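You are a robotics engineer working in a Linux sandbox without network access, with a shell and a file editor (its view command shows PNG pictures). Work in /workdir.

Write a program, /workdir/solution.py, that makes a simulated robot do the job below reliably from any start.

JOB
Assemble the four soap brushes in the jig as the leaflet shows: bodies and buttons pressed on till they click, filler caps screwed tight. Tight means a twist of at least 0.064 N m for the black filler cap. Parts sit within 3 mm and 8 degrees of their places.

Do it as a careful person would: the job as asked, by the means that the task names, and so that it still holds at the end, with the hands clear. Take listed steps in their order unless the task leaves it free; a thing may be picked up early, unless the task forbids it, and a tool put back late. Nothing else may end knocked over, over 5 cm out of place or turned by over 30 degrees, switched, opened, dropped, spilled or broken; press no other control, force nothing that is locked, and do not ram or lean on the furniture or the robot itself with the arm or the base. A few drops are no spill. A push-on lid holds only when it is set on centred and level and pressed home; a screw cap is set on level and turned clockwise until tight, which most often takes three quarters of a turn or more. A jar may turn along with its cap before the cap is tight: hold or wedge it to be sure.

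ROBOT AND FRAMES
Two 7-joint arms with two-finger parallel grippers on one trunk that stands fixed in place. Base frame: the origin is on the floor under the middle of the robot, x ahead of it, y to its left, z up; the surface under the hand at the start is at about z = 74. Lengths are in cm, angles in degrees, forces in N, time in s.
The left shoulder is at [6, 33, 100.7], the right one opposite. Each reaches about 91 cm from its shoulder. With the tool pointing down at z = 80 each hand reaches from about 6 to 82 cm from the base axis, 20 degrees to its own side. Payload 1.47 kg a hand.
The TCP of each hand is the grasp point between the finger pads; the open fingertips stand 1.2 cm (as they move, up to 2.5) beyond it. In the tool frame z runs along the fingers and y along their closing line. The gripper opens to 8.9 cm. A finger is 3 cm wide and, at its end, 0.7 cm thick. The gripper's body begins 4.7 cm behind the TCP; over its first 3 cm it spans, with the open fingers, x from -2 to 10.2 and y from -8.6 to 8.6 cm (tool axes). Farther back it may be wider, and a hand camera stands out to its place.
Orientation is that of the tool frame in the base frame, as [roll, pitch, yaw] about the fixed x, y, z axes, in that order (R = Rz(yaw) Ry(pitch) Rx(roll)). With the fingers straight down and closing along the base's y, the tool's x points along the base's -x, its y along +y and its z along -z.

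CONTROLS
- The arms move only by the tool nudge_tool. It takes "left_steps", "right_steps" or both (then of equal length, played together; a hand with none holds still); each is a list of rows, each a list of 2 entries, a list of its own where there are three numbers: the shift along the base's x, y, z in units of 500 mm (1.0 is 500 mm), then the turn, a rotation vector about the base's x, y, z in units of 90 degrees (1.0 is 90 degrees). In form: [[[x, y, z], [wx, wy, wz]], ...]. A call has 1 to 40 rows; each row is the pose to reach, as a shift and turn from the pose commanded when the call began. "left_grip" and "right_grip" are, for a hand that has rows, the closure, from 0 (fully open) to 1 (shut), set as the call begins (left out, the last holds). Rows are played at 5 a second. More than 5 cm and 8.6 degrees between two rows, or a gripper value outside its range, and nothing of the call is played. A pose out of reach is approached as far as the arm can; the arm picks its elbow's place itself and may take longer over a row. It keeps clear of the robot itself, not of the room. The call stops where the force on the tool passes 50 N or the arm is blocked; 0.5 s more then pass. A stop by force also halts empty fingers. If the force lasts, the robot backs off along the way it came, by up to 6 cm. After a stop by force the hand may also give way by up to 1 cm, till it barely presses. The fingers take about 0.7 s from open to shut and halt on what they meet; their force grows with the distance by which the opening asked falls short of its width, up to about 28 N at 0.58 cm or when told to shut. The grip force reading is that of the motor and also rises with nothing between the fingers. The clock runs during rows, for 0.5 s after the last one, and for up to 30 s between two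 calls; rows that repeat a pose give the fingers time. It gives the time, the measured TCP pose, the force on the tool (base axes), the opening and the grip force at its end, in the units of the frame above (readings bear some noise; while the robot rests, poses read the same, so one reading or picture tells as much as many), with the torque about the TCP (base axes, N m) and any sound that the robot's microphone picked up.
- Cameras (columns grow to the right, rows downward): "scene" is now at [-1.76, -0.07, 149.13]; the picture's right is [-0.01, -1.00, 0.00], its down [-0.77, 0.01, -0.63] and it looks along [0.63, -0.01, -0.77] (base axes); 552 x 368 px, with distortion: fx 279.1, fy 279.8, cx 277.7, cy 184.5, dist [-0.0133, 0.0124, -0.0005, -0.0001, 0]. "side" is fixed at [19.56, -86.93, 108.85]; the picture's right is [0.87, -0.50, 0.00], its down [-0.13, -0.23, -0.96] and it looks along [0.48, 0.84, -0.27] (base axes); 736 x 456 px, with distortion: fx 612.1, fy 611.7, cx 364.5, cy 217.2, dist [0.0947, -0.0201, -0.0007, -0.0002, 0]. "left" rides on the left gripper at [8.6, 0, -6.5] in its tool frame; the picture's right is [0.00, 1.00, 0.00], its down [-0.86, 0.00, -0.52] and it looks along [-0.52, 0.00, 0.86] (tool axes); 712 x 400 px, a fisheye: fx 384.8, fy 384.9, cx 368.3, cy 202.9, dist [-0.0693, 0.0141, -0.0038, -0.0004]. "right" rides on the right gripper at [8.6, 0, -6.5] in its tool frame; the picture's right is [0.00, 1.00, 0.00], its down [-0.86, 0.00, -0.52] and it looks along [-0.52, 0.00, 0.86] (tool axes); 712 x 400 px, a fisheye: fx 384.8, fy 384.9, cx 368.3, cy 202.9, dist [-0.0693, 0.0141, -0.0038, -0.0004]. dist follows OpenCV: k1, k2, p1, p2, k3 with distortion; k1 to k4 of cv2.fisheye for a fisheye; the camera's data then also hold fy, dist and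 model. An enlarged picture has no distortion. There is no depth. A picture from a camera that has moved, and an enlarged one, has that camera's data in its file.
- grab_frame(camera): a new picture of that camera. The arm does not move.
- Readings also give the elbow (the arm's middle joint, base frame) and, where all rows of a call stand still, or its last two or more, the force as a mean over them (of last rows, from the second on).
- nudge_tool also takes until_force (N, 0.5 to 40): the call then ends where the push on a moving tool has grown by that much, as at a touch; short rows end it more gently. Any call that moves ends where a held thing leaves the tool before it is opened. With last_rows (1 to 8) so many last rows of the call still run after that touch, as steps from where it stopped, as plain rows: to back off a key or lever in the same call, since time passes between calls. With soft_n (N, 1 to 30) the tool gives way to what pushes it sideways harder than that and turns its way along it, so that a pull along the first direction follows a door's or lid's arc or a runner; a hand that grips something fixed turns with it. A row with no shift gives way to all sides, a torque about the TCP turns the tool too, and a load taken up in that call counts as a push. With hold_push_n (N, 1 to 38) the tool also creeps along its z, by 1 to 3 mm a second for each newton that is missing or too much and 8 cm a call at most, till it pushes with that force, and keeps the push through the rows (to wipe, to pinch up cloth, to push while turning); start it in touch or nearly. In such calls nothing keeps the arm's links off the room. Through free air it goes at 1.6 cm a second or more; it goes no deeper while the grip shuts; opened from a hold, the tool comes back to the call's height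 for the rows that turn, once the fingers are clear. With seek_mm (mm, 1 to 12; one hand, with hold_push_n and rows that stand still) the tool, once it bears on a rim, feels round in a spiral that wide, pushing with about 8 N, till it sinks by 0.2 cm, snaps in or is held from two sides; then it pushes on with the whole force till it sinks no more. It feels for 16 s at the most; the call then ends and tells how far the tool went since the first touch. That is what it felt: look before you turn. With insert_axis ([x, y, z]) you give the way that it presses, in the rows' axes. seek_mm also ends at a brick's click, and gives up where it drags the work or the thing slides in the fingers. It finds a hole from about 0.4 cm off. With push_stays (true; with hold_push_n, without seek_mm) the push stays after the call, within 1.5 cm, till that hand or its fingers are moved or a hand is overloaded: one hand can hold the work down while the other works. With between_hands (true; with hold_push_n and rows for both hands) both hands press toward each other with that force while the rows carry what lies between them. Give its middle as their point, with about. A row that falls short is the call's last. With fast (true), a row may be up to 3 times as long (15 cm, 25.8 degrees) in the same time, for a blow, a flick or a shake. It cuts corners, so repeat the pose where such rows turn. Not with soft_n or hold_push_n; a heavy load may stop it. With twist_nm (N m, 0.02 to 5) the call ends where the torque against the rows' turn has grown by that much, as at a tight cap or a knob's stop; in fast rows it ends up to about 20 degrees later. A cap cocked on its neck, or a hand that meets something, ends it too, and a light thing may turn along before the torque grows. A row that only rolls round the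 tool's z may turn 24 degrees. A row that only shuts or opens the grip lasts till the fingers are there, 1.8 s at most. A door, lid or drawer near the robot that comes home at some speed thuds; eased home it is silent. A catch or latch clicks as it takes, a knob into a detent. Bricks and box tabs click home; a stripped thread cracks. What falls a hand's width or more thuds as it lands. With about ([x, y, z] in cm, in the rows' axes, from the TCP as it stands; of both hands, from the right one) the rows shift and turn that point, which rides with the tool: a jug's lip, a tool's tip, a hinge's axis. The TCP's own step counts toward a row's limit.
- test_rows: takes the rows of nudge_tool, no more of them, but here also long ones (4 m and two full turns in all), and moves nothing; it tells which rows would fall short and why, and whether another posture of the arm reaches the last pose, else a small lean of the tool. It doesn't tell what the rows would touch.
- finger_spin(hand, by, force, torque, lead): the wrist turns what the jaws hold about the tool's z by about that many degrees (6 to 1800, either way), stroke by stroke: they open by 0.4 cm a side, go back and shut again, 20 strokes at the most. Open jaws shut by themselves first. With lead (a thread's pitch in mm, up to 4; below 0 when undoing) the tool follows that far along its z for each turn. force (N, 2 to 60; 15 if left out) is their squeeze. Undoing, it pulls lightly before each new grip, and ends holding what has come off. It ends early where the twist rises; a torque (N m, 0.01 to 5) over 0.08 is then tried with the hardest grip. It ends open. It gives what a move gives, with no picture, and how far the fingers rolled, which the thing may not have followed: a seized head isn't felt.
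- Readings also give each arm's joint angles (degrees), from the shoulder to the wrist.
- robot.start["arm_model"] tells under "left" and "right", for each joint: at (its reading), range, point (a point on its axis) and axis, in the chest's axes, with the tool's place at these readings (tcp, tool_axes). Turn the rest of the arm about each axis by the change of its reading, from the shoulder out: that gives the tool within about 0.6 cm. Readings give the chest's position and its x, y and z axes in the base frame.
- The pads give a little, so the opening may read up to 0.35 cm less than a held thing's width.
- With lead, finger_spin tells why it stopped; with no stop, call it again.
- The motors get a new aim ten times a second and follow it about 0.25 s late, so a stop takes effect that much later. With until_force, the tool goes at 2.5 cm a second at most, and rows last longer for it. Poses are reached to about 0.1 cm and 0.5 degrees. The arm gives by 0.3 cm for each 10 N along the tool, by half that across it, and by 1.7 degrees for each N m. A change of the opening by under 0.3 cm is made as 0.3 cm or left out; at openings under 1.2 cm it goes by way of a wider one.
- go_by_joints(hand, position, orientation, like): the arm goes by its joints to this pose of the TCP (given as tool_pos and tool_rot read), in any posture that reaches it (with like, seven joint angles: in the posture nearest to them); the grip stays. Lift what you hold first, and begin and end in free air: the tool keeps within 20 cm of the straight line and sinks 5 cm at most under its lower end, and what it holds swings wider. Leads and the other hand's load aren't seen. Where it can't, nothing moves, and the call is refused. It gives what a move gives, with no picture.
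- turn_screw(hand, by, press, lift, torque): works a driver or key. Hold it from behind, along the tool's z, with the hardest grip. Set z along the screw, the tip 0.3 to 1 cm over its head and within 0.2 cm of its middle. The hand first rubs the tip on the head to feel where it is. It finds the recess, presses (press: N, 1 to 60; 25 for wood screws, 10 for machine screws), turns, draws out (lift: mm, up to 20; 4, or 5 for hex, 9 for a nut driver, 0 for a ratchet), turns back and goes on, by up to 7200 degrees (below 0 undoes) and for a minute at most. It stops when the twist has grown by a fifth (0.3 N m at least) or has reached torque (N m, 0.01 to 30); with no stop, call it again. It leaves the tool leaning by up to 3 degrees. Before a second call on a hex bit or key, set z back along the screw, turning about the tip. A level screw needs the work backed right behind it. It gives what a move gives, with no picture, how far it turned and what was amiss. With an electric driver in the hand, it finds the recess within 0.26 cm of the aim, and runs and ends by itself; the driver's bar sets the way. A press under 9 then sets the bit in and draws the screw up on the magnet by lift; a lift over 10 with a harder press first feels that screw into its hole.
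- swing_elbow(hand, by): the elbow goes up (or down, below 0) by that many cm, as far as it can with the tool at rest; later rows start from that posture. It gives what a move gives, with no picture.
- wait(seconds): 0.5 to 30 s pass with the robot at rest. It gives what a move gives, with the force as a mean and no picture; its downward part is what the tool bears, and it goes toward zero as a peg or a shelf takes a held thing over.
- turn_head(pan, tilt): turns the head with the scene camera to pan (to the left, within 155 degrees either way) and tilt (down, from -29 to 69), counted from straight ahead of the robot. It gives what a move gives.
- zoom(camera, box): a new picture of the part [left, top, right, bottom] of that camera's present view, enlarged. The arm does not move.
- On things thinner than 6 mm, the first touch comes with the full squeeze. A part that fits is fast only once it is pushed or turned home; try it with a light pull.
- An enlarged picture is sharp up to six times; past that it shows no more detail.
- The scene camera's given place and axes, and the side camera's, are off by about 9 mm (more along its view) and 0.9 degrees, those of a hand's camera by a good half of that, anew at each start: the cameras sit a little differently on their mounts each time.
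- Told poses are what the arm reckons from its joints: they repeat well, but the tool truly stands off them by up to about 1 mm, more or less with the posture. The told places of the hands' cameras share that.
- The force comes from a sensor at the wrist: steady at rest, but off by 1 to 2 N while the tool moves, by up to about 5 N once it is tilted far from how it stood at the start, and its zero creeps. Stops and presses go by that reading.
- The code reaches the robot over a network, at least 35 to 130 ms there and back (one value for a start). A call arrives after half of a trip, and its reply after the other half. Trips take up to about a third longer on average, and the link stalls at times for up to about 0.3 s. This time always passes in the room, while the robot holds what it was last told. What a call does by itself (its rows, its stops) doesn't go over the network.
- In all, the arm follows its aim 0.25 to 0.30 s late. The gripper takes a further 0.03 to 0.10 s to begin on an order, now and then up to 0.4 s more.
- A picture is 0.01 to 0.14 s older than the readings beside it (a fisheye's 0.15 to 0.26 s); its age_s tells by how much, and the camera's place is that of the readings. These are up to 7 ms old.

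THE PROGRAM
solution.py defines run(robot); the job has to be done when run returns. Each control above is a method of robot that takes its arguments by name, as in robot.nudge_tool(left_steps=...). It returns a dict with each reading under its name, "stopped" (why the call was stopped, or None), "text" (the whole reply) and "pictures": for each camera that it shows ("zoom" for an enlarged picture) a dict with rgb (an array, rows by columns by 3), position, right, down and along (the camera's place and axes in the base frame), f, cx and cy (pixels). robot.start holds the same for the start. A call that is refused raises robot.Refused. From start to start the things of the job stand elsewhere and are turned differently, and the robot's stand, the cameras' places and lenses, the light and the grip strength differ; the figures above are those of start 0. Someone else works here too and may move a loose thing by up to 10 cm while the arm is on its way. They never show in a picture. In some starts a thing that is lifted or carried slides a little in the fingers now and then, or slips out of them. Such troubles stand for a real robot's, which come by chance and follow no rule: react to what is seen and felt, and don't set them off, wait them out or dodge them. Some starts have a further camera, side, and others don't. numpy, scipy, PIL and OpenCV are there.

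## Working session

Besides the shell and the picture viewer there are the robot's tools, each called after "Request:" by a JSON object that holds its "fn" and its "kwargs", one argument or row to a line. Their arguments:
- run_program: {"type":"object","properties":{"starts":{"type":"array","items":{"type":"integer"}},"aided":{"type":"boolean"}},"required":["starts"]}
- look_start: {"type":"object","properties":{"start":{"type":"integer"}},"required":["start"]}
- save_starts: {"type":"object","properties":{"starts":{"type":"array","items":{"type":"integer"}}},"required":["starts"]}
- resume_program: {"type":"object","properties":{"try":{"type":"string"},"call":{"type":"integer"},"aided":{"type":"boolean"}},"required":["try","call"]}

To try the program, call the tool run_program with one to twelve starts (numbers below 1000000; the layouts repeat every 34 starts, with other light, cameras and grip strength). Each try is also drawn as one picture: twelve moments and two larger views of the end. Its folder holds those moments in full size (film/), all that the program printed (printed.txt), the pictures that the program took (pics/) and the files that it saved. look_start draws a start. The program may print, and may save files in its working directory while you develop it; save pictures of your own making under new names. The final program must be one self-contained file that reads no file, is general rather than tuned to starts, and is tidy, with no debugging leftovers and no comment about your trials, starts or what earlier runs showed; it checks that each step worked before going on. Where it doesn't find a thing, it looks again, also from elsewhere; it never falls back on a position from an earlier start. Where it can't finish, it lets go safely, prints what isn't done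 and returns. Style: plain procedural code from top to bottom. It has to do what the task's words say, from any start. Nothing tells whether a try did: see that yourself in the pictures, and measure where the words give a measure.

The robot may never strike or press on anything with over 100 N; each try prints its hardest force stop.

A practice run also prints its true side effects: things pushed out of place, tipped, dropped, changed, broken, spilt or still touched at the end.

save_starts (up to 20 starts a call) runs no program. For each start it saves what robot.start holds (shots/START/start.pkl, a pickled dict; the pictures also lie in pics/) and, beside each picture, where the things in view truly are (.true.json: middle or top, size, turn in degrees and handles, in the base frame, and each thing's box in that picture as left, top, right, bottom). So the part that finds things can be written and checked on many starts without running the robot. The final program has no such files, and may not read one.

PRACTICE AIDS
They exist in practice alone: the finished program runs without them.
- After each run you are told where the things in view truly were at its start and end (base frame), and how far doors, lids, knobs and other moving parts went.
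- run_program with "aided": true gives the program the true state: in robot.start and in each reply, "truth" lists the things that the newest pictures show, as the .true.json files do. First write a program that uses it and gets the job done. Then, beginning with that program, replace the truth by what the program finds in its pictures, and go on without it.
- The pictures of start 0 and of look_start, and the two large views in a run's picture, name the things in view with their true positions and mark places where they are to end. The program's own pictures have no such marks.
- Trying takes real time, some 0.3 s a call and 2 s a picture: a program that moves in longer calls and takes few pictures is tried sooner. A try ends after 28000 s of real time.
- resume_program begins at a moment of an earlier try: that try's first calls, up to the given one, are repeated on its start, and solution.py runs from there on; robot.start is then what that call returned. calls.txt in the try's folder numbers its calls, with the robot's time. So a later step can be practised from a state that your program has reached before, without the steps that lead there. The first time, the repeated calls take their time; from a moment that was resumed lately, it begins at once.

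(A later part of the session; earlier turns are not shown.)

```bash
cd /workdir; ls; wc -l src/*; cat src/10_core.py src/20_camera.py
```

```text
__pycache__
dev
pics
runs
shots
solution.py
src
start0
v
   212 src/10_core.py
   194 src/20_camera.py
   206 src/30_space.py
   324 src/35_shapes.py
   105 src/40_bench.py
   181 src/45_stock.py
   185 src/50_plan.py
   189 src/60_hands.py
    72 src/62_rake.py
   227 src/65_seat.py
    89 src/70_run.py
    75 src/dev_log.py
  2059 total
"""Assembles four soap brushes in their jig, in the order of the leaflet.

Lengths are in cm, angles in degrees, forces in N. A pose is a 4 x 4 matrix. The jig's frame has
its origin on the plate in the middle of the row of pockets, with x toward the cradles. A part's
frame has its origin in the middle of its underside (a body's: under its bore), with z upward.
"""
import functools

import cv2
import numpy as np
from scipy.optimize import least_squares
from scipy.spatial import KDTree
from scipy.spatial.transform import Rotation

HANDS = ("left", "right")
SHOULDER = {"left": np.array([6.0, 33.0, 100.7]), "right": np.array([6.0, -33.0, 100.7])}
FULL_OPENING = 8.88
UP = np.array([0.0, 0.0, 1.0])
HUES = {"green": 122.0, "blue": 211.0, "pink": 341.0, "yellow": 49.0, "orange": 17.0}
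BRUSH_COLOURS = ("green", "blue", "pink", "yellow")
KINDS = ("pad", "body", "plunger", "button", "cap")
ROUND = {"plunger": "white", "button": "orange", "cap": "black"}

TABLE_Z = 74.0
PLATE_HEIGHT = 2.1
MAT_HEIGHT = 0.9
STATION_Y = (9.9, 3.3, -3.3, -9.9)
LABEL_X = -3.72
NECK_X = 11.2

state = {}


# ---------------------------------------------------------------- geometry

def turn(axis, angle):
    """Rotation matrix about a named base axis or about a vector."""
    if isinstance(axis, str):
        axis = np.eye(3)["xyz".index(axis)]
    return Rotation.from_rotvec(np.asarray(axis, float) * angle, degrees=True).as_matrix()


def pose_of(position=(0, 0, 0), rotation=np.eye(3)):
    pose = np.eye(4)
    pose[:3, :3], pose[:3, 3] = rotation, position
    return pose


def shifted(pose, shift):
    return pose_of(pose[:3, 3] + shift, pose[:3, :3])


def inverse(pose):
    return np.linalg.inv(pose)


def carried(pose, points):
    """Points given in a frame, expressed outside it. Takes one pose or a stack of them."""
    points = np.asarray(points, float)
    origin = pose[..., :3, 3] if points.ndim == 1 else pose[..., None, :3, 3]
    return points @ np.swapaxes(pose[..., :3, :3], -1, -2) + origin


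def unit(vectors):
    return vectors / np.maximum(np.linalg.norm(vectors, axis=-1, keepdims=True), 1e-9)


def wrap(angle):
    return (angle + 180.0) % 360.0 - 180.0


def heading(vectors):
    return np.degrees(np.arctan2(vectors[..., 1], vectors[..., 0]))


def angle_between(first, second):
    return np.degrees(np.arccos(np.clip(np.sum(first * second, axis=-1), -1.0, 1.0)))


def rotation_vector(rotation):
    return Rotation.from_matrix(rotation).as_rotvec(degrees=True)


def tool_rotation(yaw, tilt=0.0):
    """Fingers down with the camera on the side that yaw points to; tilt swings them that way."""
    return turn("z", yaw) @ turn("y", -tilt) @ np.diag([1.0, -1.0, -1.0])


def fingertip(width):
    """How far the fingertips stand beyond the TCP at an opening."""
    return np.interp(width, [0, 1.2, 2.2, 3.2, 4, 5, 7, FULL_OPENING],
                     [2.46, 2.53, 2.53, 2.5, 2.44, 2.27, 1.89, 1.24])


CAMERA_MOUNT = pose_of([8.62, 0.0, -6.45], turn("y", -31.2) @ turn("z", 90))


# ---------------------------------------------------------------- moving the arms

def command(name, **arguments):
    state["reply"] = getattr(state["robot"], name)(**arguments)
    return state["reply"]


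def reading(hand, name):
    return np.array(state["reply"][hand + "_" + name], float)


def tool_pose(hand):
    rotation = Rotation.from_euler("xyz", reading(hand, "tool_rot"), degrees=True)
    return pose_of(reading(hand, "tool_pos"), rotation.as_matrix())


def rows_for(poses, base):
    return [[((pose[:3, 3] - base[:3, 3]) / 50).tolist(),
             (rotation_vector(pose[:3, :3] @ base[:3, :3].T) / 90).tolist()] for pose in poses]


def play(hand, poses, width=None, loaded=False, **options):
    """Plays poses as rows and keeps track of the commanded pose. Returns why it stopped, if so."""
    if width is not None:
        options[hand + "_grip"] = float(np.clip(1 - width / FULL_OPENING, 0, 1))
    options[hand + "_steps"] = rows_for(poses, state["aim"][hand])
    reply = command("nudge_tool", **options)
    state["clicked"] |= "heard: snap" in reply["text"]
    error = tool_pose(hand)[:3, 3] - poses[-1][:3, 3]
    twist = rotation_vector(tool_pose(hand)[:3, :3] @ poses[-1][:3, :3].T)
    astray = np.linalg.norm(error) > 0.5 or np.linalg.norm(twist) > 4
    pressing = loaded or astray and np.linalg.norm(reading(hand, "contact_force")) > 6
    if reply["stopped"] or ("out of reach" in reply["text"] if pressing else astray):
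        if not reply["stopped"]: log("      SHORT", error, twist, reading(hand, "joint angles"))  # DEV
        state["aim"][hand], state["trust"][hand] = tool_pose(hand), 1
        return reply["stopped"] or "fell short"
    state["aim"][hand] = poses[-1]
    if pressing and not loaded:
        log("      BLOCKED", error, twist, reading(hand, "contact_force"))
        return "blocked"
    if not loaded:
        state["trust"][hand] = min(state["trust"][hand] + 1, 4)
        share = 1 / state["trust"][hand]
        state["aim"][hand] = pose_of(poses[-1][:3, 3] + share * error,
                                     turn(twist, share / 2) @ poses[-1][:3, :3])
    return None


def lean_and_yaw(pose):
    """Splits the tool's orientation into a lean (a level rotation vector) and a yaw."""
    axis = np.cross(-UP, pose[:3, 2])
    lean = unit(axis) * angle_between(-UP, pose[:3, 2])
    return lean, heading(turn(lean, -1) @ pose[:3, 0])


def between(hand, start, end, step=4.0, wrist=0.0):
    """Rows from start to end. The yaw goes the way round that keeps the last joint in range."""
    (lean0, yaw0), (lean1, yaw1) = lean_and_yaw(start), lean_and_yaw(end)
    bearing0, bearing1 = (heading(pose[:3, 3] - SHOULDER[hand]) for pose in (start, end))
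    yaw0 = bearing0 + wrist + wrap(yaw0 - bearing0 - wrist)
    yaw1 = bearing1 + wrap(yaw1 - bearing1)
    if abs(wrap(yaw1 - yaw0)) < 20:
        yaw1 = yaw0 + wrap(yaw1 - yaw0)
    way = end[:3, 3] - start[:3, 3]
    count = int(max(np.linalg.norm(way) / step,
                    np.hypot(np.linalg.norm(lean1 - lean0), yaw1 - yaw0) / 7.5)) + 1
    return [pose_of(start[:3, 3] + way * share,
                    turn(lean0 + (lean1 - lean0) * share, 1)
                    @ tool_rotation(yaw0 + (yaw1 - yaw0) * share))
            for share in np.arange(1, count + 1) / count]


def move(hand, *waypoints, width=None, settle=0, step=4.0):
    """Goes through free air by straight legs. Returns why it stopped, if it did."""
    wrist = reading(hand, "joint angles")[6] * (1 if hand == "left" else -1)
    poses, start = [], state["aim"][hand]
    for waypoint in waypoints:
        leg = between(hand, start, waypoint, step, wrist if abs(wrist) > 120 else 0.0)
        if len(leg) > 2:
            leg = (between(hand, start, leg[0], step / 2, wrist) + leg[1:-1]
                   + between(hand, leg[-2], waypoint, step / 2.5))
        poses += leg
        start = waypoint
    poses += [start] * settle
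    while poses:
        turns = [np.linalg.norm(row[1]) for row in rows_for(poses[:40], state["aim"][hand])]
        count = next((index for index, size in enumerate(turns) if size > 1.8), len(turns))
        stopped = play(hand, poses[:count], width)
        if stopped:
            return stopped
        poses = poses[count:]
    return None


def swing_to(hand, pose):
    """Goes by the joints into the posture with the elbow up, which rows alone would drift away from."""
    side, bearing = (1 if hand == "right" else -1), heading(pose[:3, 3] - SHOULDER[hand])
    like = [side * bearing, 0, 0, 120, 0, 70, side * wrap(bearing - lean_and_yaw(pose)[1])]
    try:
        command("go_by_joints", hand=hand, position=pose[:3, 3].tolist(), like=[float(angle) for angle in like],
                orientation=Rotation.from_matrix(pose[:3, :3]).as_euler("xyz", degrees=True).tolist())
        log("      swing", hand, tool_pose(hand)[:3, 3], reading(hand, "joint angles"))
        state["aim"][hand], state["trust"][hand] = tool_pose(hand), 1
    except state["robot"].Refused:
        log("      SWING REFUSED", hand, tool_pose(hand)[:3, 3], reading(hand, "joint angles"), traceback.format_exc()[-200:])
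        move(hand, pose)


def wound_up(hand, limits):
    """Whether one of the four joints that turn about the arm's length has gone beyond its limit."""
    return np.any(np.abs(reading(hand, "joint angles")[::2]) > limits)


def set_width(hand, width):
    return play(hand, [state["aim"][hand]], width, loaded=True)


# ---------------------------------------------------------------- cameras

def view_of(camera, picture):
    """A picture with its camera's corrected pose and with its colour cast taken out."""
    axes = np.array([picture["right"], picture["down"], picture["along"]], float).T
    told = pose_of(picture["position"], Rotation.from_matrix(axes).as_matrix())
    return {"camera": camera, "told": told, "pose": told @ state["mount_error"][camera],
            "image": picture["rgb"].astype(np.float32) * state["white"][camera],
            "focal": np.array([picture["f"], picture.get("fy", picture["f"])]),
            "middle": np.array([picture["cx"], picture["cy"]]),
            "model": picture.get("model"), "dist": picture.get("dist")}


def project(view, points):
    local = (np.asarray(points, float) - view["pose"][:3, 3]) @ view["pose"][:3, :3]
    flat = local[..., :2] / np.maximum(local[..., 2:], 1e-3)
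    radius = np.maximum(np.linalg.norm(flat, axis=-1, keepdims=True), 1e-9)
    if view["model"] == "fisheye":
        angle = np.arctan(radius)
        flat = flat * angle / radius * np.polyval([*view["dist"][::-1], 1.0], angle ** 2)
    elif view["model"]:
        flat = flat * np.polyval([view["dist"][1], view["dist"][0], 1.0], radius ** 2)
    return flat * view["focal"] + view["middle"]


def in_picture(view, pixels, margin=2):
    size = np.array(view["image"].shape[1::-1])
    return np.all((pixels > margin) & (pixels < size - 1 - margin), axis=-1)


def sample(image, pixels, border=cv2.BORDER_REPLICATE):
    """Reads an image at a two-dimensional array of pixels."""
    pixels = np.clip(pixels, -5000, 5000).astype(np.float32)
    return cv2.remap(image, pixels[..., 0], pixels[..., 1], cv2.INTER_LINEAR, borderMode=border)


def take(camera, points=None):
    """A new picture; with points, enlarged on them. A hand's picture is placed by its tool's readings."""
    robot, lens = state["robot"], state["lens"][camera]
    told = tool_pose(camera) @ CAMERA_MOUNT if camera in HANDS else lens["told"]
    if points is None:
        picture = robot.grab_frame(camera=camera)["pictures"][camera]
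    else:
        pixels = project(dict(lens, pose=told @ state["mount_error"][camera]), points)
        size = np.array(lens["image"].shape[1::-1])
        low = np.clip(pixels.min(0), 0, size - 40)
        high = np.clip(pixels.max(0), low + 40, size)
        picture = robot.zoom(camera=camera, box=[int(value) for value in (*low, *high)])["pictures"]["zoom"]
    if camera in HANDS:
        state["offsets"][camera].append(told[:3, 3] - picture["position"])
        picture = dict(picture, position=picture["position"] + np.median(state["offsets"][camera][-7:], axis=0))
        log("      mount", camera, state["offsets"][camera][-1], told[:3, 3])
    view = view_of(camera, picture)
    if points is None:
        state["lens"][camera] = view
    return view


def around(point, radius):
    return point + radius * np.vstack([np.eye(3), -np.eye(3)])


def floor_grid(frame, xs, ys, height, cell):
    """A level grid of points in a frame; rows run along its x, columns along its y."""
    x, y = np.meshgrid(np.arange(*xs, cell), np.arange(*ys, cell), indexing="ij")
    return carried(frame, np.stack([x, y, np.full(x.shape, height)], -1).reshape(-1, 3)).reshape(*x.shape, 3)


def from_above(view, grid):
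    return sample(view["image"], project(view, grid), cv2.BORDER_CONSTANT)


def blur(image, sigma):
    return cv2.GaussianBlur(image.astype(np.float32), (0, 0), sigma)


def ramp(values, low, high):
    return np.clip((values - low) / (high - low), 0, 1)


def hue_and_saturation(image):
    """Brightness beyond that of matt plastic counts as sheen and does not lessen the saturation."""
    hsv = cv2.cvtColor(np.maximum(image, 1).astype(np.float32), cv2.COLOR_RGB2HSV)
    return hsv[..., 0], hsv[..., 1] * hsv[..., 2] / (np.minimum(hsv[..., 2], 150) + 8)


def colour_mask(image, colour):
    """How much each pixel looks like the plastic of that colour, from 0 to 1."""
    hue, saturation = hue_and_saturation(image)
    if colour == "black":
        return ramp(image[..., 0], 105, 80) * ramp(image[..., 0] / (image[..., 2] + 6), 1.3, 1.1)
    if colour == "white":
        return ramp(image[..., 0], 70, 95) * ramp(saturation, 0.32, 0.22)
    spread, least = {"green": (45, 0.15), "blue": (28, 0.30), "pink": (22, 0.2),
                     "yellow": (13, 0.42), "orange": (16, 0.58)}[colour]
    return (ramp(np.abs(wrap(hue - HUES[colour])), spread + 4, spread - 4)
            * ramp(saturation, least - 0.05, least + 0.05))


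# ---------------------------------------------------------------- finding the jig

def label_points(jig):
    return carried(jig, [[LABEL_X, y, 0.05] for y in STATION_Y])


def tint_of(image):
    """Colour without brightness; a colour cast only adds a constant to it."""
    logs = np.log(image + 12)
    return logs - logs.mean(-1, keepdims=True)


def label_tints():
    """The direction in which each label's colour differs from grey, one column a colour."""
    hsv = np.float32([[[HUES[colour], 0.5, 200] for colour in BRUSH_COLOURS]])
    return unit(tint_of(cv2.cvtColor(hsv, cv2.COLOR_HSV2RGB)[0])).T


def search_jig(view):
    """Finds the row of four coloured labels, each before a dark pocket. Returns how clear it is and the jig's pose."""
    cell, best = 0.2, (0.0, None)
    for yaw in range(-30, 31, 3):
        frame = pose_of([60, 0, TABLE_Z + PLATE_HEIGHT], turn("z", yaw))
        grid = floor_grid(frame, (-35, 35), (-50, 50), 0, cell)
        image = cv2.blur(from_above(view, grid), (11, 3))
        tint, level = tint_of(image) @ label_tints(), np.log(image.mean(-1) + 12)
        beside = [np.roll(tint, shift, (0, 1)) for shift in ((0, 16), (0, -16), (8, 0), (-8, 0))]
        wall = np.min([np.roll(level, -behind, 0) for behind in range(5, 10)], axis=0)
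        floor = np.max([np.roll(level, -behind, 0) for behind in range(14, 26, 2)], axis=0)
        label = (tint - np.max(beside, axis=0)) * ramp(floor - wall, 0.3, 0.7)[..., None]
        stations = np.array([np.roll(label, -round(y / cell), 1) for y in STATION_Y])
        row = np.minimum(stations.max(-1).min(0), stations.max(0).min(-1))
        if row.max() > best[0]:
            middle = grid[np.unravel_index(row.argmax(), row.shape)]
            best = (row.max(), pose_of(middle, frame[:3, :3]) @ pose_of([-LABEL_X, 0, 0]))
    return best


def find_labels(view, jig, slack):
    """The pixel and the colour of each label that is wholly seen within slack of its place."""
    cell, found = 0.04, {}
    for index, y in enumerate(STATION_Y):
        eye = carried(inverse(jig), view["pose"][:3, 3])
        grid = floor_grid(jig, (LABEL_X - 1 - slack, LABEL_X + 1 + slack), (y - 3.2, y + 3.2), 0.05, cell)
        if eye[0] - LABEL_X > 0.36 * eye[2] or not in_picture(view, project(view, grid[40:-40, 30:-30])).all():
            continue
        image = blur(from_above(view, grid), 1.5)
        shade = image / np.maximum(image.mean(-1, keepdims=True), 0.6 * np.percentile(image, 75))
        shade -= shade.mean(-1, keepdims=True)
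        strengths = (shade - np.median(shade, axis=(0, 1))) @ label_tints()
        for colour, strength in zip(BRUSH_COLOURS, np.moveaxis(strengths, -1, 0)):
            level = np.sort(strength, axis=None)[-int(1.2 / cell ** 2)]
            count, _, boxes, middles = cv2.connectedComponentsWithStats(np.uint8(strength > 0.55 * level))
            for box, middle in zip(boxes[1:count] * cell, middles[1:count]):
                whole = 2.5 < box[2] < 3.3 and 0.7 < box[3] < 1.6 and box[4] * cell > 0.7 * box[2] * box[3]
                if whole and level > found.get(index, (0.1,))[0]:
                    point = sample(grid.astype(np.float32), middle[None, None])[0, 0]
                    found[index] = (level, project(view, point), colour)
    return {index: label[1:] for index, label in found.items()}


def mount_pose(error):
    return pose_of(error[:3], turn(error[3:6], 1))


def fit_mount(views, labels, jig, jig_is_known):
    """Fits a camera's mounting error, and the jig's pose unless it is known, to the labels' pixels."""
    def jig_pose(values):
        return pose_of(jig[:3, 3] + values[6:9], turn("z", values[9]) @ jig[:3, :3])

    def misfit(values):
        points, gaps = label_points(jig_pose(values)), []
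        for view, found in zip(views, labels):
            pixels = project(dict(view, pose=view["told"] @ mount_pose(values)), points)
            gaps += [pixels[index] - pixel for index, (pixel, _) in found.items()]
        spread = [0.5] * 6 + ([0.001] * 4 if jig_is_known else [5, 5, 0.04, 5])
        return np.concatenate(gaps + [0.5 * values / spread])

    result = least_squares(misfit, np.zeros(10), loss="soft_l1")
    return mount_pose(result.x), jig_pose(result.x), np.median(np.abs(result.fun[:-10]))


def balance_white(camera, views, jig):
    """Sets a camera's colour gains so that the mat beside the jig shows as a faintly blue mid grey."""
    colours = []
    for view in views:
        grid = floor_grid(jig, (-6, 16), (-41, 41), MAT_HEIGHT - PLATE_HEIGHT, 0.5)
        beside = np.abs(carried(inverse(jig), grid.reshape(-1, 3))[:, 1]) > 16
        image = from_above(view, grid).reshape(-1, 3)
        colours.append(image[beside & (image.min(-1) > 50)])
    mat = np.concatenate(colours)
    tint, level = np.median(tint_of(mat), axis=0), np.median(mat.mean(-1))
    state["white"][camera] *= np.float32([0.955, 1.01, 1.035] / np.exp(1.1 * tint) * 125 / level)
```

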